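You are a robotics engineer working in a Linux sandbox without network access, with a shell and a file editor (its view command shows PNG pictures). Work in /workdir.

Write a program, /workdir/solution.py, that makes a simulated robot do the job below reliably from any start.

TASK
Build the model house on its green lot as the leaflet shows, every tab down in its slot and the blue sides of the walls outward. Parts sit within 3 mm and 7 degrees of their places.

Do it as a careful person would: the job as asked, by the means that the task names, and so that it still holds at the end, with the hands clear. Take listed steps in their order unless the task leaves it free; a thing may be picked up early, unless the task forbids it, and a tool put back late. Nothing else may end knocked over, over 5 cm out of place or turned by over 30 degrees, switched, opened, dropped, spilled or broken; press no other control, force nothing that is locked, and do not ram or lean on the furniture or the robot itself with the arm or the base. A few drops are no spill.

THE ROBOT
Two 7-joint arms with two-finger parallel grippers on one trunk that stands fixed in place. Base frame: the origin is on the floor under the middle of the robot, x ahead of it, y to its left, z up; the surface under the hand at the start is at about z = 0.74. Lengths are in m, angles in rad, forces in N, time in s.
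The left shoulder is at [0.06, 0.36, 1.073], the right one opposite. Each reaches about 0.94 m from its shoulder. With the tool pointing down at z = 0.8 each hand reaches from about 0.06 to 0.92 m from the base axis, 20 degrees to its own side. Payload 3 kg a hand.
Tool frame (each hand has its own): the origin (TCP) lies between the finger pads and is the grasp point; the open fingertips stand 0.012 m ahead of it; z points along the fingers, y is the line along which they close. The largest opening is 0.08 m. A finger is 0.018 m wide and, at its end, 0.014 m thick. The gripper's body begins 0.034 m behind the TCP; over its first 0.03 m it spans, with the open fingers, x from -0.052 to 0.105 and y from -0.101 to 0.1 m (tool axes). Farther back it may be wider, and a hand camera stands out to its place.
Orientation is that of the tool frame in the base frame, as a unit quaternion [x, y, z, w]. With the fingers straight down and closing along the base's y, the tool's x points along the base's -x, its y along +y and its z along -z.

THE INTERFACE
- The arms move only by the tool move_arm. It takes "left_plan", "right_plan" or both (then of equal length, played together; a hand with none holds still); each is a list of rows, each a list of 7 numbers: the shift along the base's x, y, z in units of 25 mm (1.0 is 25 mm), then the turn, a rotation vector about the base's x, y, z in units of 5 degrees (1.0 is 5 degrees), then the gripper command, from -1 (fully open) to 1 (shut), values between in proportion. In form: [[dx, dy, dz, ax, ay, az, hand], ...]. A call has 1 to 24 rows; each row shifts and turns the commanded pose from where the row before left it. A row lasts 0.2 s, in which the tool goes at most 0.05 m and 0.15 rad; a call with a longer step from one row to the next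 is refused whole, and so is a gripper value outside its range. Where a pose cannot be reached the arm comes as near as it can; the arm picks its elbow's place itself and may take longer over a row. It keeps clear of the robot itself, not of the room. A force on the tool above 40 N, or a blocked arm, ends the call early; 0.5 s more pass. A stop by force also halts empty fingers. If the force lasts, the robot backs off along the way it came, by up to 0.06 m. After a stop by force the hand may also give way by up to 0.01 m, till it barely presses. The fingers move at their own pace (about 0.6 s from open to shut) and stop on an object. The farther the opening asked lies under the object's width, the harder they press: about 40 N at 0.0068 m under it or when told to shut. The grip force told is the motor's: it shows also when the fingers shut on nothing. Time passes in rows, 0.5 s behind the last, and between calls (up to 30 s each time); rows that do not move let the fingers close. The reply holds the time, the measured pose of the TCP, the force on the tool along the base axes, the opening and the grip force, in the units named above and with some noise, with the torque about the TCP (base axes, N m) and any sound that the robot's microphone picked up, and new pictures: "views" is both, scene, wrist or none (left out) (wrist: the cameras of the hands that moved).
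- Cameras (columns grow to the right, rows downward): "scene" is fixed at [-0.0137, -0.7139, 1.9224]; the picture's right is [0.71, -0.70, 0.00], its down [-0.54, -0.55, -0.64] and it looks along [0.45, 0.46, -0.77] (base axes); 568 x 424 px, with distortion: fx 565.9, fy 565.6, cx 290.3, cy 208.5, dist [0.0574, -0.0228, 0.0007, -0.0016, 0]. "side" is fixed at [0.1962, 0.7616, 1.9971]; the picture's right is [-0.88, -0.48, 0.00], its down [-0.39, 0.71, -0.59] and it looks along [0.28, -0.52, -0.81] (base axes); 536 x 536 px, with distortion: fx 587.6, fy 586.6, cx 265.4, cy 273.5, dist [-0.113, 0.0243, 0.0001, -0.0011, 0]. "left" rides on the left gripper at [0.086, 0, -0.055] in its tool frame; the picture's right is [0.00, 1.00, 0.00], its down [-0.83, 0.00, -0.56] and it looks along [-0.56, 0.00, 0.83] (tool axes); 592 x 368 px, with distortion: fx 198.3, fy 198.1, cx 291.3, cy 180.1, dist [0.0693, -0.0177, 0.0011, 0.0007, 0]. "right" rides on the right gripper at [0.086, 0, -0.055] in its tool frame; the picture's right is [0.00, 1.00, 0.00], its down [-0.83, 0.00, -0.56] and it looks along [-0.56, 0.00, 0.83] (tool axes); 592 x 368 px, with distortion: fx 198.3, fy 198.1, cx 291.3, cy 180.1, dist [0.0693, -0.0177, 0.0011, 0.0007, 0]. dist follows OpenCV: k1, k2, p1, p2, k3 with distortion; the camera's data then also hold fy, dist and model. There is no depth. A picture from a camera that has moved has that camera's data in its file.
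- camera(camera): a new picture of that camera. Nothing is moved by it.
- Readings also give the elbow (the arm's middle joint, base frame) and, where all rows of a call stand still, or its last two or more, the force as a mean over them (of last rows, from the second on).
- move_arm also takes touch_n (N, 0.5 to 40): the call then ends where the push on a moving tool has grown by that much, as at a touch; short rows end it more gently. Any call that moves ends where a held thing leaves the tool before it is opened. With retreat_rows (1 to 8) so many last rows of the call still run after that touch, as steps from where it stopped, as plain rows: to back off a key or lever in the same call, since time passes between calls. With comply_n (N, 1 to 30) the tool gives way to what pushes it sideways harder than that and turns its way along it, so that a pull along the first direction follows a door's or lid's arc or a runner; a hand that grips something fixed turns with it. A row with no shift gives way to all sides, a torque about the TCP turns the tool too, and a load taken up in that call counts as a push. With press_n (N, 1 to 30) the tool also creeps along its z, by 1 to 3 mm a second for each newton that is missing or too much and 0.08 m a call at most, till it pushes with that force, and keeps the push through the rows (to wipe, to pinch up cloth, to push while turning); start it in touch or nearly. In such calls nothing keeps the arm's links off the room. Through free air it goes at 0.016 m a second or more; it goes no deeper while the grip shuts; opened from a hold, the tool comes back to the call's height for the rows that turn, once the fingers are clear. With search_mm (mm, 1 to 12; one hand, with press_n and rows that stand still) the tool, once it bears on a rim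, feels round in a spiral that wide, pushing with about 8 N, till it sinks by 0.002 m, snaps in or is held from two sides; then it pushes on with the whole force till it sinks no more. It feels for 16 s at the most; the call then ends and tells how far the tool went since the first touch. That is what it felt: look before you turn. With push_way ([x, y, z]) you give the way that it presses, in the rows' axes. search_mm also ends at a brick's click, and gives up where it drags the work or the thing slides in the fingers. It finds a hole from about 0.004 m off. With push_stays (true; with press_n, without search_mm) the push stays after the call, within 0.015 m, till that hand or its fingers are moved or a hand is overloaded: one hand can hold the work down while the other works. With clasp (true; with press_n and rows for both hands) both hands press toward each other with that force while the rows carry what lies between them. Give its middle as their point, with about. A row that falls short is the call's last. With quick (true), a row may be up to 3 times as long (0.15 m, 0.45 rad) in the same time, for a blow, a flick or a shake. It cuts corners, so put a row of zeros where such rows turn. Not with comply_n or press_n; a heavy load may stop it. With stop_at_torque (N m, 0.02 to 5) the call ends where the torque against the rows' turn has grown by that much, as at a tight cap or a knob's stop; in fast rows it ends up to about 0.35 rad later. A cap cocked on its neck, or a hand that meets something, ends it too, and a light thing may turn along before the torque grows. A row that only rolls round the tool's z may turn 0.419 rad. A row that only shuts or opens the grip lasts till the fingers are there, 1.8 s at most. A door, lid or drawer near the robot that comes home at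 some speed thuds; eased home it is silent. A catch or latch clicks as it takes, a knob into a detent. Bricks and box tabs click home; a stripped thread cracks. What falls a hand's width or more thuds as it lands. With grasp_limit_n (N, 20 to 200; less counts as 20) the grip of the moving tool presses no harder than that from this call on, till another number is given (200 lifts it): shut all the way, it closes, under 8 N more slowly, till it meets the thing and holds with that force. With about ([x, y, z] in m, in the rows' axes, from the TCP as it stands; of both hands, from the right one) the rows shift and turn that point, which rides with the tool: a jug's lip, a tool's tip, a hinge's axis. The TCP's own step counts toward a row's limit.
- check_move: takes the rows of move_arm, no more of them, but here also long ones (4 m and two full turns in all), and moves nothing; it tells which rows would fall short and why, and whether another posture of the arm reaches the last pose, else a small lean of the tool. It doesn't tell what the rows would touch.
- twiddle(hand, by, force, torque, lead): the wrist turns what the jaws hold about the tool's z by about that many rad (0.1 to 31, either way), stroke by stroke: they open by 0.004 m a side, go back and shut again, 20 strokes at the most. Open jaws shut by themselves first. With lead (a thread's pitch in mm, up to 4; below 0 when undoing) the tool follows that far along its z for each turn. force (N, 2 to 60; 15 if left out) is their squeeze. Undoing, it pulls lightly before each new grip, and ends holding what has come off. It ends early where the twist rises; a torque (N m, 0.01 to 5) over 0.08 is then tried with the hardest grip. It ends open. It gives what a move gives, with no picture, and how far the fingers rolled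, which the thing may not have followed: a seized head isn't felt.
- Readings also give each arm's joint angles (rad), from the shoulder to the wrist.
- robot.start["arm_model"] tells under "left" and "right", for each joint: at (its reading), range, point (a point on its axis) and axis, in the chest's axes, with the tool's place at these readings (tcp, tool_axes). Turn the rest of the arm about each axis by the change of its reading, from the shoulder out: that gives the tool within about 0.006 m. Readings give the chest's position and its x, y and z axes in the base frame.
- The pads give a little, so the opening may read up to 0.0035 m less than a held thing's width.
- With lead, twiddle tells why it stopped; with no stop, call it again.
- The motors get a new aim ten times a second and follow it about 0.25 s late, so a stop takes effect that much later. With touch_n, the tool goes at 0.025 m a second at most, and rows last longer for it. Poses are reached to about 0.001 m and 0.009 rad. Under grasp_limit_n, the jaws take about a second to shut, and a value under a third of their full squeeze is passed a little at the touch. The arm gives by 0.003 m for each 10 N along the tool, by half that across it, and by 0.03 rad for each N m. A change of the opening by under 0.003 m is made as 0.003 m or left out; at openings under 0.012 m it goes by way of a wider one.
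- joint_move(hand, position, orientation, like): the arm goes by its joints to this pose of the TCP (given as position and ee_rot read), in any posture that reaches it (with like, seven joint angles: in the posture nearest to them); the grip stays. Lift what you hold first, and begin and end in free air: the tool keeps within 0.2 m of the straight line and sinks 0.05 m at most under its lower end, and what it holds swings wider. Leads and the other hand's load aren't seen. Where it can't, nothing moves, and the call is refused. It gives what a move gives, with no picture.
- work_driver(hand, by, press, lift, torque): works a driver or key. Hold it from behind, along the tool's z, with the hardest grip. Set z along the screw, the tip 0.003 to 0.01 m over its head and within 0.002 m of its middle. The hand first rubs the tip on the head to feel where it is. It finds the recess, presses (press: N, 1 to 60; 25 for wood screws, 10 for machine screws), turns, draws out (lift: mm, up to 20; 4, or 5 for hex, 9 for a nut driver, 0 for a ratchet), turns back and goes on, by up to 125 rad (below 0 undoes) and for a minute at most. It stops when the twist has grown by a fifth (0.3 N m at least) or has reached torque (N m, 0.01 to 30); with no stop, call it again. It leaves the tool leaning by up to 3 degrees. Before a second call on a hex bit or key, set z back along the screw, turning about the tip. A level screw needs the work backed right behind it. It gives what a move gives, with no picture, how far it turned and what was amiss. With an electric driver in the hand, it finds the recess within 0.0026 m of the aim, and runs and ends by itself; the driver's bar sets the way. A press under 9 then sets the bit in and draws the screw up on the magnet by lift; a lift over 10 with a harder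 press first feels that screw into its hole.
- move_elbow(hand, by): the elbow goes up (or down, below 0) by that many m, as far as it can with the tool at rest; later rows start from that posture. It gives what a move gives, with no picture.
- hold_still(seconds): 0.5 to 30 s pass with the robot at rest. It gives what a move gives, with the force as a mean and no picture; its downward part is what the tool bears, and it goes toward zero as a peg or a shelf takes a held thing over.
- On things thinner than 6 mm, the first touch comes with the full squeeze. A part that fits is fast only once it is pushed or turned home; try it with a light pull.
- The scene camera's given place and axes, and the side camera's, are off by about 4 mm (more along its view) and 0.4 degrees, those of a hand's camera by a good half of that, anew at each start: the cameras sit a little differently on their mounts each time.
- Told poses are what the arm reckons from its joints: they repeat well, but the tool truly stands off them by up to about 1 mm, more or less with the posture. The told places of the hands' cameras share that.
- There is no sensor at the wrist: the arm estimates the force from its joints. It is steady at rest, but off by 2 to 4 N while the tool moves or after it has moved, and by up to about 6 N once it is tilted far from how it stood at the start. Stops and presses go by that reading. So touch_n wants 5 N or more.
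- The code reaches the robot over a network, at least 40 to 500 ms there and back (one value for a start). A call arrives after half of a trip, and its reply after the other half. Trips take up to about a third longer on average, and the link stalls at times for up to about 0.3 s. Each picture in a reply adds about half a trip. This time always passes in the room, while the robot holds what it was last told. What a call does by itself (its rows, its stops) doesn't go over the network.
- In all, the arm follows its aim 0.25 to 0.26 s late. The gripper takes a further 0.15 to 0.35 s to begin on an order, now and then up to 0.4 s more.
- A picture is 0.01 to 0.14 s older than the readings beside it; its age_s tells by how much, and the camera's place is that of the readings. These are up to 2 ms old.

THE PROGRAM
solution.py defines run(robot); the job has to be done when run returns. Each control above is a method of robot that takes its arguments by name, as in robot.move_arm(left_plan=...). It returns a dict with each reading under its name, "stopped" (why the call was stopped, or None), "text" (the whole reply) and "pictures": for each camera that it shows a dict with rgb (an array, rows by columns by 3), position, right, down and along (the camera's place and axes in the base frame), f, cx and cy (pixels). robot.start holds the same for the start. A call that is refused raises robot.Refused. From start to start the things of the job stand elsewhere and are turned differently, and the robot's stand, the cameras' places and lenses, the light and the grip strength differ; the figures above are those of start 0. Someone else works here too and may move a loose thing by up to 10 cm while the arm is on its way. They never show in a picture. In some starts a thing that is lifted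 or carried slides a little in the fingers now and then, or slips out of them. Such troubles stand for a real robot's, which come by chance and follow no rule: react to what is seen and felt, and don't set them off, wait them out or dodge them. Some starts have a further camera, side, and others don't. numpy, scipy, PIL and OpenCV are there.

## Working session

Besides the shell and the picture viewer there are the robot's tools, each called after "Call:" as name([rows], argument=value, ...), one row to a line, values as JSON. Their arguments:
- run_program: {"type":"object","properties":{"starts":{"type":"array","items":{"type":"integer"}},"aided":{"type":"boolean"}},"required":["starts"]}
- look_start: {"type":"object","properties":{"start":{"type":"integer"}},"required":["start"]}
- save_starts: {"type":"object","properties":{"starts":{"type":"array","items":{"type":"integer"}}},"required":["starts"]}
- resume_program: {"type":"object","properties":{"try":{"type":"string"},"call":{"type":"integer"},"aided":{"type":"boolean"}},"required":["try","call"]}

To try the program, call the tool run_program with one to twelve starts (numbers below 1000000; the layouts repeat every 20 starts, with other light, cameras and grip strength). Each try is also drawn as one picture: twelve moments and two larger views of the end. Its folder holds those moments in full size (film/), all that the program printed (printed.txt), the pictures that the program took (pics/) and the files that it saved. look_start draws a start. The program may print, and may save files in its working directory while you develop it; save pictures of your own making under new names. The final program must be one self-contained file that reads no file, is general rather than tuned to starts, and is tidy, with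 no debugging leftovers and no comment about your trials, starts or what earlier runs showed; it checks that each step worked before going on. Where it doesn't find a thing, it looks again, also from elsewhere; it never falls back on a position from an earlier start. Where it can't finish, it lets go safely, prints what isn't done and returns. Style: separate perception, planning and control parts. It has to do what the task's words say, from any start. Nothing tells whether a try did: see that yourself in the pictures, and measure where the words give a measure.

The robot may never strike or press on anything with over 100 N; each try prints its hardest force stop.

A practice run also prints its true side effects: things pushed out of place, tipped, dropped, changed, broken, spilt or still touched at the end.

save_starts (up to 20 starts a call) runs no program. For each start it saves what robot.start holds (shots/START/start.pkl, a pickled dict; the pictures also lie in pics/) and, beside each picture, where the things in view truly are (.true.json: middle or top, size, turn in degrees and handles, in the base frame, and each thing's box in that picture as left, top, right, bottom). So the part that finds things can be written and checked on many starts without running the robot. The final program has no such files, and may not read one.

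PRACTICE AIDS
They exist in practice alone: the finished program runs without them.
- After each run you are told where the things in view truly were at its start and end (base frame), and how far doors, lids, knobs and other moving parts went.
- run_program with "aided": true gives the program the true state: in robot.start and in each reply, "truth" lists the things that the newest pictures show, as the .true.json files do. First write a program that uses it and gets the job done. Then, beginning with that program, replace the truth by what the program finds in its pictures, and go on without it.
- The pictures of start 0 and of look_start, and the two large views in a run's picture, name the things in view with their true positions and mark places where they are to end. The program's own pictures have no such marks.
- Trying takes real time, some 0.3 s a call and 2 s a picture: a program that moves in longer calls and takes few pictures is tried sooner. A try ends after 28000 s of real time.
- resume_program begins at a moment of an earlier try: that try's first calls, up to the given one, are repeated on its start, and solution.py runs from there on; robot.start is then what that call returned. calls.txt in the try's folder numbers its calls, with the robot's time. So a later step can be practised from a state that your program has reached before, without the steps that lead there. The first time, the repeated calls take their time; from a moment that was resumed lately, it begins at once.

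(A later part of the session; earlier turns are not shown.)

Call:
run_program(starts=[210,211,212,213,214,215,216,217,218,219])

```text
start 210: the program ran to its end; ended at 1048 s after 509 calls; force stops 0; side effects: none; picture: runs/030_start210/film.png
truly, at the start (base frame, m): model lot middle [0.598, -0.028, 0.751], turned 1.0 degrees; notched hall wall middle [0.68, 0.179, 0.778], turned 20.0 degrees; cross wall middle [0.669, 0.21, 0.778], turned 20.0 degrees; cross wall middle [0.657, 0.242, 0.778], turned 20.0 degrees; window wall middle [0.645, 0.274, 0.779], turned 20.0 degrees; door wall middle [0.633, 0.306, 0.779], turned 20.0 degrees; gable wall middle [0.622, 0.338, 0.793], turned 20.0 degrees; gable wall middle [0.61, 0.37, 0.793], turned 20.0 degrees; picket fence middle [0.598, 0.402, 0.764], turned 20.0 degrees; model chimney middle [0.565, -0.21, 0.804], turned -90.0 degrees; model porch middle [0.402, -0.378, 0.766], turned 70.0 degrees; model cypress middle [0.595, -0.525, 0.753], turned 166.0 degrees; model cypress middle [0.501, -0.311, 0.756], turned -96.0 degrees; model cherry tree middle [0.427, -0.223, 0.774], turned 57.0 degrees; model yard sign middle [0.446, -0.426, 0.768], turned -179.0 degrees; model roof middle [0.869, -0.372, 0.764], turned -118.0 degrees
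truly, at the end (base frame, m): model lot middle [0.598, -0.028, 0.751], turned 1.0 degrees; notched hall wall middle [0.588, 0.002, 0.783], turned 1.0 degrees; cross wall middle [0.556, 0.001, 0.783], turned -89.0 degrees; cross wall middle [0.62, 0.002, 0.783], turned -89.0 degrees; window wall middle [0.587, 0.054, 0.785], turned -179.0 degrees; door wall middle [0.589, -0.05, 0.785], turned 1.0 degrees; gable wall middle [0.501, 0.0, 0.798], turned -89.0 degrees; gable wall middle [0.675, 0.004, 0.798], turned 91.0 degrees; picket fence middle [0.63, -0.117, 0.769], turned 1.0 degrees; model chimney middle [0.688, 0.004, 0.809], turned 1.0 degrees; model porch middle [0.554, -0.067, 0.78], turned -179.0 degrees; model cypress middle [0.469, 0.039, 0.801], turned 146.0 degrees; model cypress middle [0.47, -0.009, 0.801], turned -86.0 degrees; model cherry tree middle [0.719, -0.086, 0.787], turned 7.0 degrees; model yard sign middle [0.489, -0.102, 0.781], turned 1.0 degrees; model roof middle [0.589, 0.002, 0.836], turned 1.0 degrees
setback: the fence or the lot has shifted
the house is built

start 211: the program ran to its end; ended at 1274 s after 562 calls; force stops 0; side effects: none; picture: runs/030_start211/film.png
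truly, at the start (base frame, m): model lot middle [0.696, 0.084, 0.751], turned 10.0 degrees; notched hall wall middle [0.677, 0.264, 0.778], turned 9.0 degrees; cross wall middle [0.672, 0.298, 0.778], turned 9.0 degrees; cross wall middle [0.667, 0.331, 0.778], turned 9.0 degrees; window wall middle [0.661, 0.365, 0.779], turned 9.0 degrees; door wall middle [0.656, 0.399, 0.779], turned 9.0 degrees; gable wall middle [0.651, 0.432, 0.793], turned 9.0 degrees; gable wall middle [0.646, 0.466, 0.793], turned 9.0 degrees; picket fence middle [0.641, 0.499, 0.764], turned 9.0 degrees; model chimney middle [0.665, -0.16, 0.804], turned -90.0 degrees; model porch middle [0.518, -0.294, 0.766], turned 71.0 degrees; model cypress middle [0.752, -0.109, 0.753], turned 90.0 degrees; model cypress middle [0.663, -0.486, 0.753], turned -6.0 degrees; model cherry tree middle [0.665, -0.371, 0.782], turned -90.0 degrees; model yard sign middle [0.474, -0.071, 0.768], turned -18.0 degrees; model roof middle [0.818, -0.278, 0.764], turned -63.0 degrees
truly, at the end (base frame, m): model lot middle [0.696, 0.084, 0.751], turned 10.0 degrees; notched hall wall middle [0.681, 0.112, 0.783], turned 10.0 degrees; cross wall middle [0.65, 0.107, 0.783], turned -80.0 degrees; cross wall middle [0.713, 0.118, 0.783], turned -80.0 degrees; window wall middle [0.672, 0.163, 0.785], turned -170.0 degrees; door wall middle [0.69, 0.061, 0.785], turned 10.0 degrees; gable wall middle [0.595, 0.097, 0.798], turned -80.0 degrees; gable wall middle [0.767, 0.127, 0.798], turned 100.0 degrees; picket fence middle [0.741, 0.001, 0.769], turned 10.0 degrees; model chimney middle [0.78, 0.129, 0.809], turned -170.0 degrees; model porch middle [0.658, 0.039, 0.78], turned 10.0 degrees; model cypress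 middle [0.566, 0.084, 0.801], turned -70.0 degrees; model cypress middle [0.558, 0.131, 0.801], turned 52.0 degrees; model cherry tree middle [0.825, 0.045, 0.787], turned -172.0 degrees; model yard sign middle [0.599, -0.006, 0.781], turned 10.0 degrees; model roof middle [0.681, 0.112, 0.836], turned 10.0 degrees
setback: the cross wall slipped out of the fingers
setback: the cypress slipped out of the fingers
the house is built

start 212: the program ran to its end; ended at 1135 s after 509 calls; force stops 0; side effects: none; picture: runs/030_start212/film.png
truly, at the start (base frame, m): model lot middle [0.713, 0.002, 0.751], turned -87.0 degrees; notched hall wall middle [0.683, 0.241, 0.778], turned 29.0 degrees; cross wall middle [0.667, 0.271, 0.778], turned 29.0 degrees; cross wall middle [0.651, 0.3, 0.778], turned 29.0 degrees; window wall middle [0.634, 0.33, 0.779], turned 29.0 degrees; door wall middle [0.618, 0.36, 0.779], turned 29.0 degrees; gable wall middle [0.602, 0.39, 0.793], turned 29.0 degrees; gable wall middle [0.586, 0.42, 0.793], turned 29.0 degrees; picket fence middle [0.569, 0.45, 0.764], turned 29.0 degrees; model chimney middle [0.64, -0.227, 0.804], turned -91.0 degrees; model porch middle [0.543, -0.487, 0.766], turned -6.0 degrees; model cypress middle [0.527, -0.081, 0.753], turned 65.0 degrees; model cypress middle [0.666, -0.545, 0.753], turned -17.0 degrees; model cherry tree middle [0.465, -0.274, 0.774], turned 132.0 degrees; model yard sign middle [0.563, -0.554, 0.768], turned -51.0 degrees; model roof middle [0.884, -0.354, 0.764], turned -104.0 degrees
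truly, at the end (base frame, m): model lot middle [0.713, 0.002, 0.751], turned -87.0 degrees; notched hall wall middle [0.743, 0.013, 0.783], turned 93.0 degrees; cross wall middle [0.741, 0.045, 0.783], turned -177.0 degrees; door wall middle [0.691, 0.01, 0.785], turned -87.0 degrees; gable wall middle [0.738, 0.1, 0.798], turned -177.0 degrees; gable wall middle [0.748, -0.074, 0.798], turned 3.0 degrees; picket fence middle [0.625, -0.033, 0.769], turned -87.0 degrees; model chimney middle [0.748, -0.087, 0.809], turned -87.0 degrees; model porch middle [0.673, 0.044, 0.78], turned -87.0 degrees; model cypress middle [0.729, 0.13, 0.801], turned -151.0 degrees; model cypress middle [0.776, 0.133, 0.801], turned 75.0 degrees; model cherry tree middle [0.66, -0.121, 0.787], turned -179.0 degrees; model yard sign middle [0.636, 0.109, 0.781], turned -87.0 degrees; model roof middle [0.743, 0.012, 0.836], turned -87.0 degrees
setback: there was no room to take the roof
the house is built

start 213: the program ran to its end; ended at 1250 s after 550 calls; force stops 0; side effects: none; picture: runs/030_start213/film.png
truly, at the start (base frame, m): model lot middle [0.568, 0.058, 0.751], turned 178.0 degrees; notched hall wall middle [0.681, 0.296, 0.778], turned 2.0 degrees; cross wall middle [0.68, 0.33, 0.778], turned 2.0 degrees; cross wall middle [0.679, 0.364, 0.778], turned 2.0 degrees; window wall middle [0.677, 0.398, 0.779], turned 2.0 degrees; door wall middle [0.676, 0.432, 0.779], turned 2.0 degrees; gable wall middle [0.675, 0.466, 0.793], turned 2.0 degrees; gable wall middle [0.674, 0.5, 0.793], turned 2.0 degrees; picket fence middle [0.672, 0.534, 0.764], turned 2.0 degrees; model chimney middle [0.565, -0.16, 0.804], turned -90.0 degrees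; model porch middle [0.799, -0.061, 0.766], turned 61.0 degrees; model cypress middle [0.493, -0.228, 0.753], turned -154.0 degrees; model cypress middle [0.57, -0.502, 0.753], turned 152.0 degrees; model cherry tree middle [0.436, -0.354, 0.774], turned 73.0 degrees; model yard sign middle [0.637, -0.148, 0.768], turned -18.0 degrees; model roof middle [0.775, -0.378, 0.764], turned 23.0 degrees
truly, at the end (base frame, m): model lot middle [0.569, 0.058, 0.751], turned 178.0 degrees; notched hall wall middle [0.578, 0.028, 0.783], turned -2.0 degrees; cross wall middle [0.61, 0.027, 0.783], turned -92.0 degrees; cross wall middle [0.546, 0.029, 0.783], turned -92.0 degrees; window wall middle [0.576, -0.024, 0.785], turned -2.0 degrees; door wall middle [0.58, 0.08, 0.785], turned 178.0 degrees; gable wall middle [0.665, 0.025, 0.798], turned 88.0 degrees; gable wall middle [0.49, 0.031, 0.798], turned -92.0 degrees; picket fence middle [0.542, 0.149, 0.769], turned -2.0 degrees; model chimney middle [0.477, 0.031, 0.809], turned 178.0 degrees; model porch middle [0.615, 0.094, 0.78], turned -2.0 degrees; model cypress middle [0.696, 0.032, 0.801], turned -56.0 degrees; model cypress middle [0.694, -0.016, 0.801], turned 97.0 degrees; model cherry tree middle [0.45, 0.122, 0.787], turned 180.0 degrees; model yard sign middle [0.682, 0.126, 0.781], turned 178.0 degrees; model roof middle [0.577, 0.028, 0.836], turned 178.0 degrees
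setback: the roof is not seen to be seated
the house is built

start 214: the program ran to its end; ended at 1675 s after 780 calls; force stops 0; side effects: none; picture: runs/030_start214/film.png
truly, at the start (base frame, m): model lot middle [0.696, 0.054, 0.751], turned -97.0 degrees; notched hall wall middle [0.749, 0.281, 0.778], turned 2.0 degrees; cross wall middle [0.748, 0.315, 0.778], turned 2.0 degrees; cross wall middle [0.747, 0.349, 0.778], turned 2.0 degrees; window wall middle [0.746, 0.383, 0.779], turned 2.0 degrees; door wall middle [0.745, 0.417, 0.779], turned 2.0 degrees; gable wall middle [0.744, 0.451, 0.793], turned 2.0 degrees; gable wall middle [0.743, 0.485, 0.793], turned 2.0 degrees; picket fence middle [0.742, 0.519, 0.764], turned 2.0 degrees; model chimney middle [0.68, -0.153, 0.804], turned -89.0 degrees; model porch middle [0.491, -0.128, 0.766], turned 97.0 degrees; model cypress middle [0.602, -0.263, 0.753], turned -117.0 degrees; model cypress middle [0.629, -0.351, 0.753], turned 29.0 degrees; model cherry tree middle [0.821, -0.412, 0.774], turned 168.0 degrees; model yard sign middle [0.563, -0.412, 0.768], turned 116.0 degrees; model roof middle [0.879, -0.284, 0.764], turned -172.0 degrees
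truly, at the end (base frame, m): model lot middle [0.697, 0.054, 0.751], turned -97.0 degrees; notched hall wall middle [0.728, 0.06, 0.783], turned -97.0 degrees; cross wall middle [0.732, 0.092, 0.783], turned -7.0 degrees; cross wall middle [0.724, 0.028, 0.783], turned 173.0 degrees; window wall middle [0.779, 0.053, 0.785], turned 83.0 degrees; door wall middle [0.676, 0.066, 0.785], turned -97.0 degrees; gable wall middle [0.738, 0.147, 0.799], turned 173.0 degrees; gable wall middle [0.717, -0.027, 0.798], turned -7.0 degrees; picket fence middle [0.604, 0.035, 0.769], turned -97.0 degrees; model chimney middle [0.715, -0.04, 0.809], turned -97.0 degrees; model porch middle [0.664, 0.103, 0.78], turned -97.0 degrees; model cypress middle [0.782, 0.173, 0.801], turned -11.0 degrees; model cypress middle [0.734, 0.178, 0.801], turned -11.0 degrees; model cherry tree middle [0.623, -0.058, 0.787], turned -173.0 degrees; model yard sign middle [0.639, 0.173, 0.781], turned -97.0 degrees; model roof middle [0.728, 0.061, 0.836], turned -97.0 degrees
setback: the door wall slipped out of the fingers
setback: the door wall or the lot has shifted
setback: the cypress does not go in as it is held
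setback: the fingers met something on their way to the cypress
setback: the fingers met something on their way to the cypress
setback: the fingers met something on their way to the cypress
setback: the cypress or the lot has shifted
setback: the cypress does not go in as it is held
setback: the cypress does not go in as it is held
setback: the cypress has to be taken anew
the house is built

start 215: the program ran to its end; ended at 1156 s after 521 calls; force stops 0; side effects: none; picture: runs/030_start215/film.png
truly, at the start (base frame, m): model lot middle [0.589, -0.037, 0.751], turned -17.0 degrees; notched hall wall middle [0.692, 0.187, 0.778], turned 0.0 degrees; cross wall middle [0.692, 0.221, 0.778], turned 0.0 degrees; cross wall middle [0.692, 0.255, 0.778], turned 0.0 degrees; window wall middle [0.692, 0.289, 0.779], turned 0.0 degrees; door wall middle [0.692, 0.323, 0.779], turned 0.0 degrees; gable wall middle [0.692, 0.357, 0.793], turned 0.0 degrees; gable wall middle [0.692, 0.391, 0.793], turned 0.0 degrees; picket fence middle [0.692, 0.425, 0.764], turned 0.0 degrees; model chimney middle [0.572, -0.288, 0.804], turned -88.0 degrees; model porch middle [0.506, -0.549, 0.76], turned 166.0 degrees; model cypress middle [0.514, -0.586, 0.753], turned -158.0 degrees; model cypress middle [0.532, -0.479, 0.753], turned -172.0 degrees; model cherry tree middle [0.381, -0.306, 0.774], turned -162.0 degrees; model yard sign middle [0.645, -0.575, 0.745], turned 100.0 degrees; model roof middle [0.81, -0.448, 0.764], turned 157.0 degrees
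truly, at the end (base frame, m): model lot middle [0.589, -0.037, 0.751], turned -17.0 degrees; notched hall wall middle [0.588, -0.005, 0.783], turned -17.0 degrees; cross wall middle [0.557, 0.003, 0.783], turned -107.0 degrees; cross wall middle [0.619, -0.015, 0.783], turned -107.0 degrees; window wall middle [0.603, 0.044, 0.785], turned 163.0 degrees; door wall middle [0.573, -0.055, 0.785], turned -17.0 degrees; gable wall middle [0.505, 0.02, 0.798], turned -107.0 degrees; gable wall middle [0.671, -0.03, 0.798], turned 73.0 degrees; picket fence middle [0.592, -0.132, 0.769], turned -16.0 degrees; model chimney middle [0.684, -0.034, 0.809], turned -16.0 degrees; model porch middle [0.535, -0.061, 0.78], turned -16.0 degrees; model cypress middle [0.473, 0.021, 0.801], turned -133.0 degrees; model cypress middle [0.487, 0.067, 0.801], turned 98.0 degrees; model cherry tree middle [0.687, -0.129, 0.787], turned 173.0 degrees; model yard sign middle [0.462, -0.074, 0.781], turned -17.0 degrees; model roof middle [0.588, -0.005, 0.836], turned -17.0 degrees
setback: there was no room to take the cypress
the house is built

start 216: the program ran to its end; ended at 1205 s after 562 calls; force stops 0; side effects: none; picture: runs/030_start216/film.png
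truly, at the start (base frame, m): model lot middle [0.713, 0.061, 0.751], turned -179.0 degrees; notched hall wall middle [0.619, 0.237, 0.778], turned 21.0 degrees; cross wall middle [0.607, 0.269, 0.778], turned 21.0 degrees; cross wall middle [0.594, 0.301, 0.778], turned 21.0 degrees; window wall middle [0.582, 0.333, 0.779], turned 21.0 degrees; door wall middle [0.57, 0.364, 0.779], turned 21.0 degrees; gable wall middle [0.558, 0.396, 0.793], turned 21.0 degrees; gable wall middle [0.545, 0.428, 0.793], turned 21.0 degrees; picket fence middle [0.533, 0.459, 0.764], turned 21.0 degrees; model chimney middle [0.615, -0.21, 0.804], turned -90.0 degrees; model porch middle [0.49, -0.261, 0.766], turned 16.0 degrees; model cypress middle [0.55, -0.182, 0.753], turned 113.0 degrees; model cypress middle [0.653, -0.54, 0.753], turned 136.0 degrees; model cherry tree middle [0.573, -0.55, 0.774], turned -70.0 degrees; model yard sign middle [0.755, -0.313, 0.768], turned 65.0 degrees; model roof middle [0.769, -0.145, 0.764], turned -178.0 degrees
truly, at the end (base frame, m): model lot middle [0.713, 0.061, 0.751], turned -179.0 degrees; notched hall wall middle [0.723, 0.031, 0.783], turned 1.0 degrees; cross wall middle [0.755, 0.032, 0.783], turned 91.0 degrees; cross wall middle [0.691, 0.031, 0.783], turned -89.0 degrees; window wall middle [0.725, -0.021, 0.785], turned 1.0 degrees; door wall middle [0.722, 0.083, 0.785], turned -179.0 degrees; gable wall middle [0.81, 0.032, 0.798], turned 91.0 degrees; gable wall middle [0.636, 0.029, 0.798], turned -89.0 degrees; picket fence middle [0.681, 0.15, 0.769], turned 1.0 degrees; model chimney middle [0.623, 0.029, 0.809], turned -178.0 degrees; model porch middle [0.757, 0.099, 0.78], turned 1.0 degrees; model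 cypress middle [0.841, 0.042, 0.801], turned -97.0 degrees; model cypress middle [0.842, -0.007, 0.801], turned -2.0 degrees; model cherry tree middle [0.592, 0.119, 0.787], turned 80.0 degrees; model yard sign middle [0.822, 0.135, 0.781], turned -179.0 degrees; model roof middle [0.724, 0.031, 0.836], turned -179.0 degrees
setback: the cypress or the lot has shifted
setback: the cypress is not seen to be seated
setback: the sign has to be taken anew
the house is built

start 217: the program ran to its end; ended at 1384 s after 587 calls; force stops 0; side effects: none; picture: runs/030_start217/film.png
truly, at the start (base frame, m): model lot middle [0.679, 0.013, 0.751], turned 174.0 degrees; notched hall wall middle [0.769, 0.234, 0.778], turned -6.0 degrees; cross wall middle [0.773, 0.268, 0.778], turned -6.0 degrees; cross wall middle [0.777, 0.302, 0.778], turned -6.0 degrees; window wall middle [0.781, 0.336, 0.779], turned -6.0 degrees; door wall middle [0.784, 0.369, 0.779], turned -6.0 degrees; gable wall middle [0.788, 0.403, 0.793], turned -6.0 degrees; gable wall middle [0.792, 0.437, 0.793], turned -6.0 degrees; picket fence middle [0.796, 0.471, 0.764], turned -6.0 degrees; model chimney middle [0.665, -0.21, 0.804], turned -90.0 degrees; model porch middle [0.568, -0.167, 0.766], turned -30.0 degrees; model cypress middle [0.608, -0.532, 0.753], turned 95.0 degrees; model cypress middle [0.566, -0.359, 0.753], turned 115.0 degrees; model cherry tree middle [0.7, -0.585, 0.774], turned 158.0 degrees; model yard sign middle [0.781, -0.408, 0.768], turned -58.0 degrees; model roof middle [0.847, -0.258, 0.764], turned -78.0 degrees
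truly, at the end (base frame, m): model lot middle [0.679, 0.013, 0.751], turned 174.0 degrees; notched hall wall middle [0.686, -0.017, 0.783], turned -6.0 degrees; cross wall middle [0.718, -0.02, 0.783], turned -95.0 degrees; cross wall middle [0.655, -0.014, 0.783], turned -96.0 degrees; window wall middle [0.682, -0.069, 0.785], turned -6.0 degrees; door wall middle [0.692, 0.035, 0.785], turned 174.0 degrees; gable wall middle [0.773, -0.026, 0.798], turned 84.0 degrees; gable wall middle [0.6, -0.009, 0.798], turned -95.0 degrees; picket fence middle [0.658, 0.106, 0.769], turned -6.0 degrees; model chimney middle [0.586, -0.007, 0.809], turned 174.0 degrees; model porch middle [0.728, 0.047, 0.78], turned 174.0 degrees; model cypress middle [0.8, -0.069, 0.801], turned -114.0 degrees; model cypress middle [0.804, -0.021, 0.801], turned -130.0 degrees; model cherry tree middle [0.566, 0.085, 0.787], turned -83.0 degrees; model yard sign middle [0.797, 0.074, 0.781], turned 174.0 degrees; model roof middle [0.687, -0.017, 0.836], turned 174.0 degrees
the house is built

start 218: the program ran to its end; ended at 1208 s after 489 calls; force stops 0; side effects: none; picture: runs/030_start218/film.png
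truly, at the start (base frame, m): model lot middle [0.646, -0.003, 0.751], turned -89.0 degrees; notched hall wall middle [0.624, 0.216, 0.778], turned -11.0 degrees; cross wall middle [0.63, 0.25, 0.778], turned -11.0 degrees; cross wall middle [0.636, 0.283, 0.778], turned -11.0 degrees; window wall middle [0.643, 0.317, 0.779], turned -11.0 degrees; door wall middle [0.649, 0.35, 0.779], turned -11.0 degrees; gable wall middle [0.655, 0.383, 0.793], turned -11.0 degrees; gable wall middle [0.662, 0.417, 0.793], turned -11.0 degrees; picket fence middle [0.668, 0.45, 0.764], turned -11.0 degrees; model chimney middle [0.615, -0.21, 0.804], turned -90.0 degrees; model porch middle [0.677, -0.339, 0.766], turned -89.0 degrees; model cypress middle [0.523, -0.282, 0.753], turned -126.0 degrees; model cypress middle [0.428, -0.479, 0.753], turned -4.0 degrees; model cherry tree middle [0.416, -0.406, 0.774], turned 133.0 degrees; model yard sign middle [0.869, -0.091, 0.768], turned 163.0 degrees; model roof middle [0.837, -0.345, 0.764], turned -121.0 degrees
truly, at the end (base frame, m): model lot middle [0.646, -0.003, 0.751], turned -89.0 degrees; notched hall wall middle [0.676, 0.007, 0.783], turned -90.0 degrees; cross wall middle [0.676, 0.039, 0.783], turned 1.0 degrees; cross wall middle [0.677, -0.025, 0.783], turned 1.0 degrees; window wall middle [0.728, 0.008, 0.785], turned 90.0 degrees; door wall middle [0.624, 0.007, 0.785], turned -89.0 degrees; gable wall middle [0.676, 0.094, 0.798], turned -179.0 degrees; gable wall middle [0.677, -0.08, 0.798], turned 1.0 degrees; picket fence middle [0.557, -0.034, 0.769], turned -89.0 degrees; model chimney middle [0.677, -0.093, 0.809], turned -89.0 degrees; model porch middle [0.608, 0.042, 0.78], turned -89.0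 degrees; model cypress middle [0.715, 0.125, 0.801], turned -19.0 degrees; model cypress middle [0.667, 0.125, 0.801], turned 147.0 degrees; model cherry tree middle [0.588, -0.124, 0.787], turned 141.0 degrees; model yard sign middle [0.573, 0.107, 0.781], turned -90.0 degrees; model roof middle [0.676, 0.007, 0.836], turned -89.0 degrees
the house is built

start 219: the program ran to its end; ended at 1485 s after 634 calls; force stops 0; side effects: none; picture: runs/030_start219/film.png
truly, at the start (base frame, m): model lot middle [0.623, -0.078, 0.751], turned -166.0 degrees; notched hall wall middle [0.677, 0.142, 0.778], turned 7.0 degrees; cross wall middle [0.673, 0.176, 0.778], turned 7.0 degrees; cross wall middle [0.669, 0.21, 0.778], turned 7.0 degrees; window wall middle [0.665, 0.243, 0.779], turned 7.0 degrees; door wall middle [0.661, 0.277, 0.779], turned 7.0 degrees; gable wall middle [0.656, 0.311, 0.793], turned 7.0 degrees; gable wall middle [0.652, 0.345, 0.793], turned 7.0 degrees; picket fence middle [0.648, 0.378, 0.764], turned 7.0 degrees; model chimney middle [0.665, -0.31, 0.804], turned -90.0 degrees; model porch middle [0.522, -0.393, 0.766], turned 158.0 degrees; model cypress middle [0.836, -0.187, 0.753], turned -51.0 degrees; model cypress middle [0.606, -0.558, 0.756], turned -72.0 degrees; model cherry tree middle [0.749, -0.502, 0.774], turned 179.0 degrees; model yard sign middle [0.56, -0.463, 0.768], turned -77.0 degrees; model roof middle [0.888, -0.483, 0.764], turned -105.0 degrees
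truly, at the end (base frame, m): model lot middle [0.624, -0.078, 0.751], turned -166.0 degrees; notched hall wall middle [0.641, -0.104, 0.783], turned -166.0 degrees; cross wall middle [0.672, -0.097, 0.783], turned -76.0 degrees; cross wall middle [0.61, -0.113, 0.783], turned -76.0 degrees; window wall middle [0.654, -0.154, 0.785], turned 14.0 degrees; door wall middle [0.628, -0.054, 0.785], turned -166.0 degrees; gable wall middle [0.725, -0.083, 0.798], turned 104.0 degrees; gable wall middle [0.556, -0.126, 0.798], turned -76.0 degrees; picket fence middle [0.572, 0.002, 0.769], turned 14.0 degrees; model chimney middle [0.543, -0.129, 0.809], turned -166.0 degrees; model porch middle [0.658, -0.03, 0.78], turned 14.0 degrees; model cypress middle [0.753, -0.068, 0.801], turned -38.0 degrees; model cypress middle [0.765, -0.114, 0.801], turned 90.0 degrees; model cherry tree middle [0.493, -0.049, 0.787], turned 164.0 degrees; model yard sign middle [0.713, 0.019, 0.781], turned -166.0 degrees; model roof middle [0.64, -0.104, 0.836], turned -166.0 degrees
setback: the window wall slipped out of the fingers
setback: the porch slipped out of the fingers
setback: there was no room to take the roof
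setback: there was no room to take the roof
setback: there was no room to take the cypress
the house is built
```

```bash
cd /workdir; md5sum solution.py; cat dev/ends.py | head -60; ls runs/030_start212 runs/030_start212/film; cat runs/030_start212/printed.txt | head; cat src/b_kit.py | sed -n 1,339p
```

```text
c8ee18e233055f00d5a9e8f4de7aaaf0  solution.py
"""ends.py: checks pasted 'truly, at the end' lines, or result files of runs"""
import glob,sys,os
for d in sorted(glob.glob('/workdir/runs/%s*'%sys.argv[1]))[:1]: print(os.listdir(d))
runs/030_start212:
calls.txt
film
film.png
pics
printed.txt
solution.py

runs/030_start212/film:
00_0s.png
01_54s.png
02_96s.png
03_126s.png
04_192s.png
05_273s.png
06_383s.png
07_531s.png
08_741s.png
09_868s.png
10_1018s.png
11_1135s.png
setback: there was no room to take the roof
the house is built


# =============================================================================================
# The kit: shapes, colours, grips and places
# =============================================================================================

(ANYTHING, TABLE, WHITE, BLUE, GLASS, RED, WOOD, FLOOR, LAWN, SOIL, SLOT, SLATE, PINK, LEAF, BARK,
 PAPER, BRICK) = range(17)

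HALF_TURN = [np.eye(4), turn(EZ, np.pi)]
ANY_TURN = [turn(EZ, k * 15 * DEG) for k in range(24)]
TAB_DEPTH = 8 * MM
LEANS = [turn(EX, lean * DEG) @ shift(0, 0, 3.5 * MM) for lean in (7, 10)]


class Polygon:
    """A flat convex patch of paint; its points run anticlockwise round its normal."""

    def __init__(self, points, normal, paint):
        spokes = points - points.mean(0)
        order = np.argsort(np.arctan2(spokes @ np.cross(normal, spokes[0]), spokes @ spokes[0]))
        self.points, self.normal, self.paint = points[order], np.asarray(normal, float), paint

    def covers(self, points):
        inward = np.cross(self.normal, np.roll(self.points, -1, 0) - self.points)
        inside = (points @ inward.T >= (inward * self.points).sum(1)).all(1)
        return inside & (np.abs((points - self.points[0]) @ self.normal) < 1e-6)


def decal(paint, normal, corners):
    return Polygon(np.unique(np.array(corners, float), axis=0) * MM, normal, paint)


def marking(paint, x, y, length, width):
    return decal(paint, EZ, box((x - length / 2, x + length / 2), (y - width / 2, y + width / 2), 0))


def hole(x, y):
    return decal(SLOT, EZ, np.array(lathe([(4.1, 0)], 12)) + (x, y, 0))


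class Kind:
    """One kind of thing, in its own frame: the origin is on the plane it sits on, tabs point down.

    twins:  the turns after which it looks and fits the same
    grips:  (point, closing axis, width) in millimetres
    tapers: grips where it narrows, which hold only with the whole pad
    berths: (kind's name, pose) of the slots it offers to other things
    entry:  the height over its seat from which its neighbours and its slot guide it
    leans:  poses short of its seat in which it may be let go, where the hand has no room otherwise
    """

    def __init__(self, name, solids, decals=(), twins=(np.eye(4),), grips=(), tapers=(), berths=(), entry=TAB_DEPTH,
                 leans=(), spacing=5 * MM):
        self.name, self.twins, self.grips, self.tapers, self.berths = name, np.array(twins), grips, tapers, berths
        self.entry, self.leans, self.is_round = entry, leans, len(twins) > 2
        self.body = Body(solids, spacing)
        self.faces = [Polygon(s.points[ring], s.planes[k, :3], s.paints[k])
                      for s in solids for k, ring in enumerate(s.faces)]
        self.decals = list(decals)

    @cached_property
    def outline(self):
        """Samples along every visible edge: point, direction, both faces' normals, paint, length."""
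        rows = []
        spacing = np.clip(self.body.radius / 25, 2 * MM, 6 * MM)

        def add(a, b, normal, beyond, paint, rounded):
            for point in along_line(a, b, spacing):
                length = np.linalg.norm(b - a) / max(1, round(np.linalg.norm(b - a) / spacing))
                rows.append(np.r_[point, unit(b - a), normal, beyond, paint, length, rounded])

        for solid in self.body.solids:
            for k, ring in enumerate(solid.faces):
                for a, b in zip(ring, np.roll(ring, -1)):
                    other = sum(solid.sides[min(a, b), max(a, b)]) - k
                    add(solid.points[a], solid.points[b], solid.planes[k, :3], solid.planes[other, :3],
                        solid.paints[k], solid.rounded)
        rows = np.array(rows)
        past_edge = rows[:, :3] + 0.3 * MM * np.cross(rows[:, 3:6], rows[:, 6:9]) - 0.05 * MM * rows[:, 6:9]
        past_other = rows[:, :3] - 0.3 * MM * np.cross(rows[:, 3:6], rows[:, 9:12]) - 0.05 * MM * rows[:, 9:12]
        exposed = (self.body.distance(past_edge) > 0) & ((self.body.distance(past_other) > 0) | (rows[:, 14] > 0))
        rows = list(rows[exposed])
        for patch in self.decals:
            for a, b in zip(patch.points, np.roll(patch.points, -1, 0)):
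                add(a, b, patch.normal, -patch.normal, patch.paint, False)
        rows = np.array(rows)
        return SimpleNamespace(point=rows[:, :3], tangent=rows[:, 3:6], normal=rows[:, 6:9], beyond=rows[:, 9:12],
                               paint=rows[:, 12].astype(int), length=rows[:, 13], rounded=rows[:, 14] > 0)

    @cached_property
    def skin(self):
        """Samples spread evenly over the surface, in random order, and from where each is seen."""
        count, rng = 1500, np.random.default_rng(0)
        fans = [(face, k) for face in self.faces for k in range(1, len(face.points) - 1)]
        triangles = np.array([face.points[[0, k, k + 1]] for face, k in fans])
        areas = np.cumsum(np.linalg.norm(np.cross(*np.moveaxis(triangles[:, 1:] - triangles[:, :1], 1, 0)), axis=1)) / 2
        steps = rng.permutation(count) + 0.5
        chosen = np.searchsorted(areas, steps / count * areas[-1])
        reach, side = np.sqrt(steps * 0.7548777 % 1), steps * 0.5698403 % 1
        weights = np.c_[1 - reach, reach * side, reach * (1 - side)]
        points = np.einsum('nk,nkd->nd', weights, triangles[chosen])
        normals = np.array([face.normal for face, _ in fans])[chosen]
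        paints = np.array([face.paint for face, _ in fans])[chosen]
        for patch in self.decals:
            paints[patch.covers(points)] = patch.paint
        bare = self.body.distance(points + 0.1 * MM * normals) > 0
        points, normals = points[bare], normals[bare]
        seen = np.array([(normals @ way < 0.05) | ~self.body.hides(points + 0.3 * MM * normals, 10 * way)
                         for way in SIGHT_LINES])
        return SimpleNamespace(point=points.astype(np.float32), normal=normals.astype(np.float32),
                               paint=paints[bare], seen=seen, area=areas[-1] * bare.mean())

    @cached_property
    def tabs(self):
        """Its tabs alone, if it has any."""
        solids = [solid for solid in self.body.solids if solid.points[:, 2].max() <= 0]
        return Kind('tabs', solids) if solids else None

    def half_turn(self, axis, with_tabs=False):
        """A turn end for end about its middle, reckoned with or without its tabs."""
        middle = self.body.middle - (0 if with_tabs else min(self.body.low[2], 0) / 2) * EZ
        return shift(middle) @ turn(axis, np.pi) @ shift(-middle)

    @cached_property
    def rests(self):
        """Orientations in which it can lie on a level surface, upright first."""
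        hull = Solid(self.body.corners / MM)
        weight = self.skin.point.mean(0)
        downs = [-EZ]
        for plane, ring in zip(hull.planes, hull.faces):
            foot = weight - (weight @ plane[:3] + plane[3]) * plane[:3]
            face = Polygon(hull.points[ring], plane[:3], None)
            alike = self.twins[:, :3, :3] @ plane[:3] @ np.array(downs).T
            if face.covers(foot[None])[0] and alike.max() < np.cos(9 * DEG):
                downs.append(plane[:3])
        return [bring(down, -EZ) for down in downs]


class Thing:
    """A thing of some kind; its pose is None while its whereabouts are not known."""

    def __init__(self, kind, at=None):
        self.kind, self.pose = kind, at

    @property
    def middle(self):
        return apply(self.pose, self.kind.body.middle)


SIGHT_LINES = sphere_points(80)


def nearest_twin(kind, seat, at):
    """Of the poses that are as good as this seat, the one nearest to a given pose."""
    if kind.is_round:
        return pose(bring(at[:3, 2], seat[:3, 2])[:3, :3] @ at[:3, :3], seat[:3, 3])
    return min(seat @ kind.twins, key=lambda twin: angle_between(twin, at))


def misfit(part, seat):
    """How far a part is from its seat: aside, above it at its highest, and turned."""
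    seat = nearest_twin(part.kind, seat, part.pose)
    offsets = apply(part.pose, part.kind.body.corners) - apply(seat, part.kind.body.corners)
    return SimpleNamespace(aside=np.linalg.norm((part.pose - seat)[:2, 3]), rise=(part.pose - seat)[2, 3],
                           worst=np.linalg.norm(offsets, axis=1).max(), turned=angle_between(part.pose, seat))


def place(x, y, yaw=0, z=0):
    return flat_pose(x * MM, y * MM, z * MM, yaw * DEG)


def tab(x, length, width):
    spans = [((x - length / 2 + inset, x + length / 2 - inset), width / 2 - inset, z)
             for inset, z in ((0, (-6.8, 0)), (1, (-8, -8)))]
    return Solid(box(*spans[0]) + box(*spans[1]), WOOD)


def siding(normal):
    return BLUE if normal[1] < -0.9 else WHITE


def window(x, width, z=(22, 44)):
    return decal(GLASS, -EY, box((x - width / 2, x + width / 2), (-3, -3), z))


def doorway(x):
    return [decal(WOOD, side * EY, box((x - 8, x + 8), (3 * side, 3 * side), (0, 38))) for side in (-1, 1)]


def wall_grips(xs, half_length, height, tabs, thickness=6):
    """Across the faces near every rim, and from the top edge to the bottom edge."""
    ends = [(side * (half_length - 7), z) for side in (-1, 1) for z in {height / 2, min(height / 2, 14)}]
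    faces = [((x, 0, z), EY, thickness) for x, z in [(x, z) for x in xs for z in (height - 6, 5)] + ends]
    bottoms = [-8 if any(abs(x - middle) < length / 2 + 7 for middle, length in tabs) else 0 for x in xs]
    return faces + [((x, 0, (height + low) / 2), EZ, height - low) for x, low in zip(xs, bottoms)]


def round_grips(levels):
    return [((0, 0, z), spin[:3, 0], width) for z, width in levels for spin in ANY_TURN[:12]]


def tree(name, crown, paint, levels, tapers=()):
    stem = [Solid(lathe(profile, 12), paint, rounded=True) for profile, paint in (
        ([(2.5, -8), (4, -6), (4, 0)], WOOD), ([(8, 0), (8, 1), (4, 6)], BARK), ([(4, 6), (4, crown[0][1] + 1)], BARK))]
    return Kind(name, stem + [Solid(lathe(crown), paint, rounded=True)], twins=ANY_TURN,
                grips=round_grips(levels), tapers=round_grips(tapers))


def outer_wall(name, tabs, decals):
    return Kind(name, [Solid(box(83.5, 3, (0, 55)), siding)] + [tab(x, length, 6) for x, length in tabs],
                decals, grips=wall_grips((0, -15, 15, -35, 35, -55, 55, -72, 72), 83.5, 55, tabs))


def roof_solids():
    def plate(x, near, far):
        return Solid([(a, y, 82 - 0.49 * abs(y) + up) for a in x for y in (near, far) for up in (0, 3.5)], SLATE)

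    plates = [plate(x, side * near, side * 67) for side in (-1, 1) for x, near in (((-100, 90), 0), ((90, 100), 13))]
    ribs = [Solid([(x + side, y, z) for side in (-1.5, 1.5) for y, z in ((-30, 67.5), (30, 67.5), (0, 82.2))], WOOD)
            for x in (-81, 81)]
    return plates + ribs + [Solid(box(45, 7, (82, 98)), SLATE)]


HALL = Kind(
    'hall wall',
    [Solid(box(83.4, 3, (0, 25.5)), WHITE), tab(0, 100, 6)]
    + [Solid(box(x, 3, (25.5, 52)), WHITE) for x in ((-83.4, -35.6), 28.4, (35.6, 83.4))],
    doorway(0), HALF_TURN, wall_grips((0, -15, 15, -55, 55, -72, 72), 83.4, 52, [(0, 100)]))
CROSS = Kind(
    'cross wall',
    [Solid(box(48.4, 3, (26, 52)), WHITE), tab(-27, 22, 6), tab(27, 22, 6)]
    + [Solid(box(x, 3, (0, 26)), WHITE) for x in ((-48.4, -3.6), (3.6, 48.4))],
    doorway(-27) + doorway(27), HALF_TURN, wall_grips((-19, 19, -28, 28, -38, 38), 48.4, 52, [(-27, 22), (27, 22)]),
    entry=26.5 * MM)
WINDOW_WALL = outer_wall('window wall', [(0, 120)], [window(x, 22) for x in (-55.5, 0, 55.5)])
DOOR_WALL = outer_wall('door wall', [(-45, 50), (45, 50)],
                       [window(-68.5, 14), window(35.5, 56, (16, 44)),
                        decal(RED, -EY, box((-43, -27), (-3, -3), (0, 39)))])
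GABLE = Kind(
    'gable', [Solid(slab([(-55, 0), (55, 0), (55, 55), (0, 82), (-55, 55)], 3), siding), tab(0, 80, 6)],
    [window(-33, 18), window(33, 18)],
    grips=[((x, 0, z), EY, 6) for x in (0, -14, 14, -30, 30, -46, 46) for z in (75 - 0.49 * abs(x), 5)]
    + [((x, 0, z), EY, 6) for x in (-48, 48) for z in (28, 14)]
    + [((side * 47.6, 0, 23.6), unit([side * 0.232, 0, 1]), 69) for side in (-1, 1)])
FENCE = Kind(
    'fence',
    [Solid(box(50, 2.5, z), WHITE) for z in ((0, 4), (14, 18))] + [tab(0, 80, 5)]
    + [Solid(box((x - 1.7, x + 1.7), 2.5, (4, 24)), WHITE) for x in np.linspace(-48.3, 48.3, 15)],
    twins=HALF_TURN, grips=wall_grips((0, -14, 14, -28, 28, -41, 41), 50, 24, [(0, 80)], 5), leans=LEANS)
CHIMNEY = Kind(
    'chimney', [Solid(box(9, 12, (0, 104)), BRICK), tab(0, 12, 18)], twins=HALF_TURN,
    grips=[((0, 0, z), axis, width) for z in (96, 84, 68, 50, 30, 12) for axis, width in ((EX, 18), (EY, 24))])
PORCH = Kind(
    'porch',
    [Solid(box(20, 11, (0, 4)), WHITE), Solid(box(21, 11, (39, 45)), WHITE), tab(0, 28, 12)]
    + [Solid(box(x, 10, (4, 39)), WHITE) for x in ((-19, -15), (15, 19))],
    twins=HALF_TURN,
    grips=[((0, y, 41), EX, 42) for y in (0, -5, 5)]
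    + [((0, 0, 21), EX, 38), ((0, 0, 3), EX, 40), ((0, 0, 18.5), EZ, 53)]
    + [((x, 0, z), EY, 22) for x in (0, -13, 13) for z in (41, 3)])
SIGN = Kind(
    'sign',
    [Solid(box(17, 7, (0, 3)), BARK), tab(0, 28, 8), Solid(box((-14.5, -9), 2.5, (3, 48.7)), WHITE),
     Solid(box((-9, 22.2), 2.5, (39, 44)), WHITE), Solid(box((-6, 22.2), 1.5, (18.4, 39)), RED)],
    grips=[((3.85, 0, z), EX, 37) for z in (38, 28)] + [((x, 0, 39), EY, 5) for x in (-4, 12)]
    + [((-12, 0, z), EY, 5) for z in (24, 44.5)]
    + [((0, 0, 1), EX, 34), ((0, 0, 1), EY, 14), ((4, 0, 18), EZ, 52)], leans=LEANS)
CHERRY = tree('cherry tree', [(9.2, 18), (16.5, 22.4), (21, 32.3), (21, 42.4), (15.8, 53.9), (5, 60.2)], PINK,
              [(38, 42)])
CYPRESS = tree('cypress', [(8.3, 12), (13.1, 22), (13.1, 50), (9.5, 70), (1.8, 88)], LEAF,
               [(44, 26), (36, 26), (26, 26), (54, 26)], [(62, 25), (66, 24), (70, 22)])
ROOF = Kind(
    'roof', roof_solids(),
    grips=[((x, 0, 93), EY, 14) for x in (0, -18, 18, -34, 34)]
    + [((x, side * y, 83.75 - 0.49 * y), unit([0, side * 0.49, 1]), 3.2)
       for x, y in ((0, 60), (-55, 60), (55, 60), (-92, 45), (92, 45)) for side in (-1, 1)]
    + [((x, 0, 72), EX, 3) for x in (-81, 81)], entry=29 * MM)

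# The leaflet's steps in order: the part, its place on the lot, and the side (x, y in the lot's
# frame) from which it is brought in so that it does not graze its neighbours on the way down.
LEAFLET_STEPS = [
    (HALL, place(-10, 30), (0, 0)),
    (CROSS, place(-42, 30, 90), (0, 0)),
    (CROSS, place(22, 30, 90), (0, 0)),
    (WINDOW_WALL, place(-10, 82, 180), (0, 1)),
    (DOOR_WALL, place(-10, -22), (0, -1)),
    (GABLE, place(-97, 30, -90), (-1, 0)),
    (GABLE, place(77, 30, 90), (1, 0)),
    (PORCH, place(-45, -38), (0, -1)),
    (CHIMNEY, place(90.5, 30), (1, 0)),
    (ROOF, place(-10, 30, z=1.5), (0, 0)),
    (CHERRY, place(120, -60), (0, 0)),
    (CYPRESS, place(-128, 70), (-0.6, 0)),
    (CYPRESS, place(-128, 22), (-0.6, 0)),
    (SIGN, place(-114, -72), (0, 0)),
    (FENCE, place(30, -90), (0, 0)),
]

LOT_HEIGHT = 21.4 * MM
LOT = Kind(
    'lot', [Solid(box(150, 105, (-8, 0)), LAWN), Solid(box(152, 107, (-21.4, -8)), SOIL)],
    [marking(FLOOR, -10, 30, 180, 110), marking(WHITE, -45, -76.75, 24, 56.5)]
    + [marking(SLOT, *slot) for slot in (
        (-10, 30, 100, 6), (-42, 57, 6, 22), (22, 57, 6, 22), (-42, 3, 6, 22), (22, 3, 6, 22), (-10, 82, 120, 6),
        (-55, -22, 50, 6), (35, -22, 50, 6), (-97, 30, 6, 80), (77, 30, 6, 80), (90.5, 30, 12, 18),
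        (-45, -38, 28, 12), (-114, -72, 28, 8), (30, -90, 80, 5))]
    + [hole(-128, 70), hole(-128, 22), hole(120, -60)],
    berths=[(kind.name, at) for kind, at, _ in LEAFLET_STEPS])

RACK_ORDER = [HALL, CROSS, CROSS, WINDOW_WALL, DOOR_WALL, GABLE, GABLE, FENCE]
RACK_SLOTS = [place(0, (k - 3.5) * 34) for k in range(len(RACK_ORDER))]
RACK = Kind('rack', [Solid(box(89, 138, (-16, 0)), WOOD)], twins=HALF_TURN,
            berths=[(kind.name, slot) for kind in dict.fromkeys(RACK_ORDER) for slot in RACK_SLOTS])
STRIP = Kind('strip', [Solid(box(150, 30, (-16, 0)), WOOD)],
             [marking(SLOT, -72, 0, 12, 28), marking(SLOT, 134, 11, 8, 28), hole(-16, 0), hole(32, 0), hole(86, 0)],
             berths=[('chimney', place(-125, 0)), ('porch', place(-72, 0, 90))]
             + [(name, place(x, 0)) for name in ('cherry tree', 'cypress') for x in (-16, 32, 86)])
STAND = Kind('leaflet', [Solid(slab([(-150, 0), (-150, 4), (0, 263), (150, 4), (150, 0)], 210), PAPER)],
             twins=HALF_TURN, spacing=15 * MM)
SHEET_FOOT = Kind('foot of the leaflet', [Solid(slab([(-150, 4), (-149, 4), (-105, 82), (-104, 82)], 210), PAPER)])

# The robot's own shape. The hand is in the tool frame; a finger's frame is on its pad; the wrist's
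# z is the sixth joint's axis; a limb's z runs from its far joint back to its near one.
PALM = Kind('hand', [Solid(corners, ANYTHING) for corners in (
    box(17, 101, (-100, -34)), box(17, 60, (-34, -34)) + box(32, 45, (-105, -85)), box((-52, -17), 16, (-80, -45)),
    box((76, 110), 15, (-84, -50)), slab([(30, -100), (30, -84), (80, -64), (80, -84)], 15),
    lathe([(46, -260), (46, -105)], 10), lathe([(88, -156), (88, -112)], 10))], spacing=8 * MM)
FINGER = Kind('finger', [Solid(corners, ANYTHING) for corners in (
    box(9, (0, 14), (-6, 12)), box(9, (0, 14), (-6, -6)) + box(10.5, (10, 26), (-22, -22)),
    box(10.5, (10, 26), (-34, -22)))], spacing=4 * MM)
WRIST = Kind('wrist', [Solid(lathe([(40, -110), (60, -55), (60, 55), (40, 110)], 10), ANYTHING)], spacing=20 * MM)
LIMB = Kind('limb', [Solid(lathe([(55, 0), (68, 120), (68, 400), (40, 450)], 10), ANYTHING)], spacing=20 * MM)

CAMERA_ON_TOOL = shift(0.086, 0, -0.055) @ turn(EY, -34.27 * DEG) @ turn(EZ, 90 * DEG)


def fingers(tool, opening):
    return [Thing(FINGER, tool @ side @ shift(0, opening / 2, 0)) for side in HALF_TURN]
```

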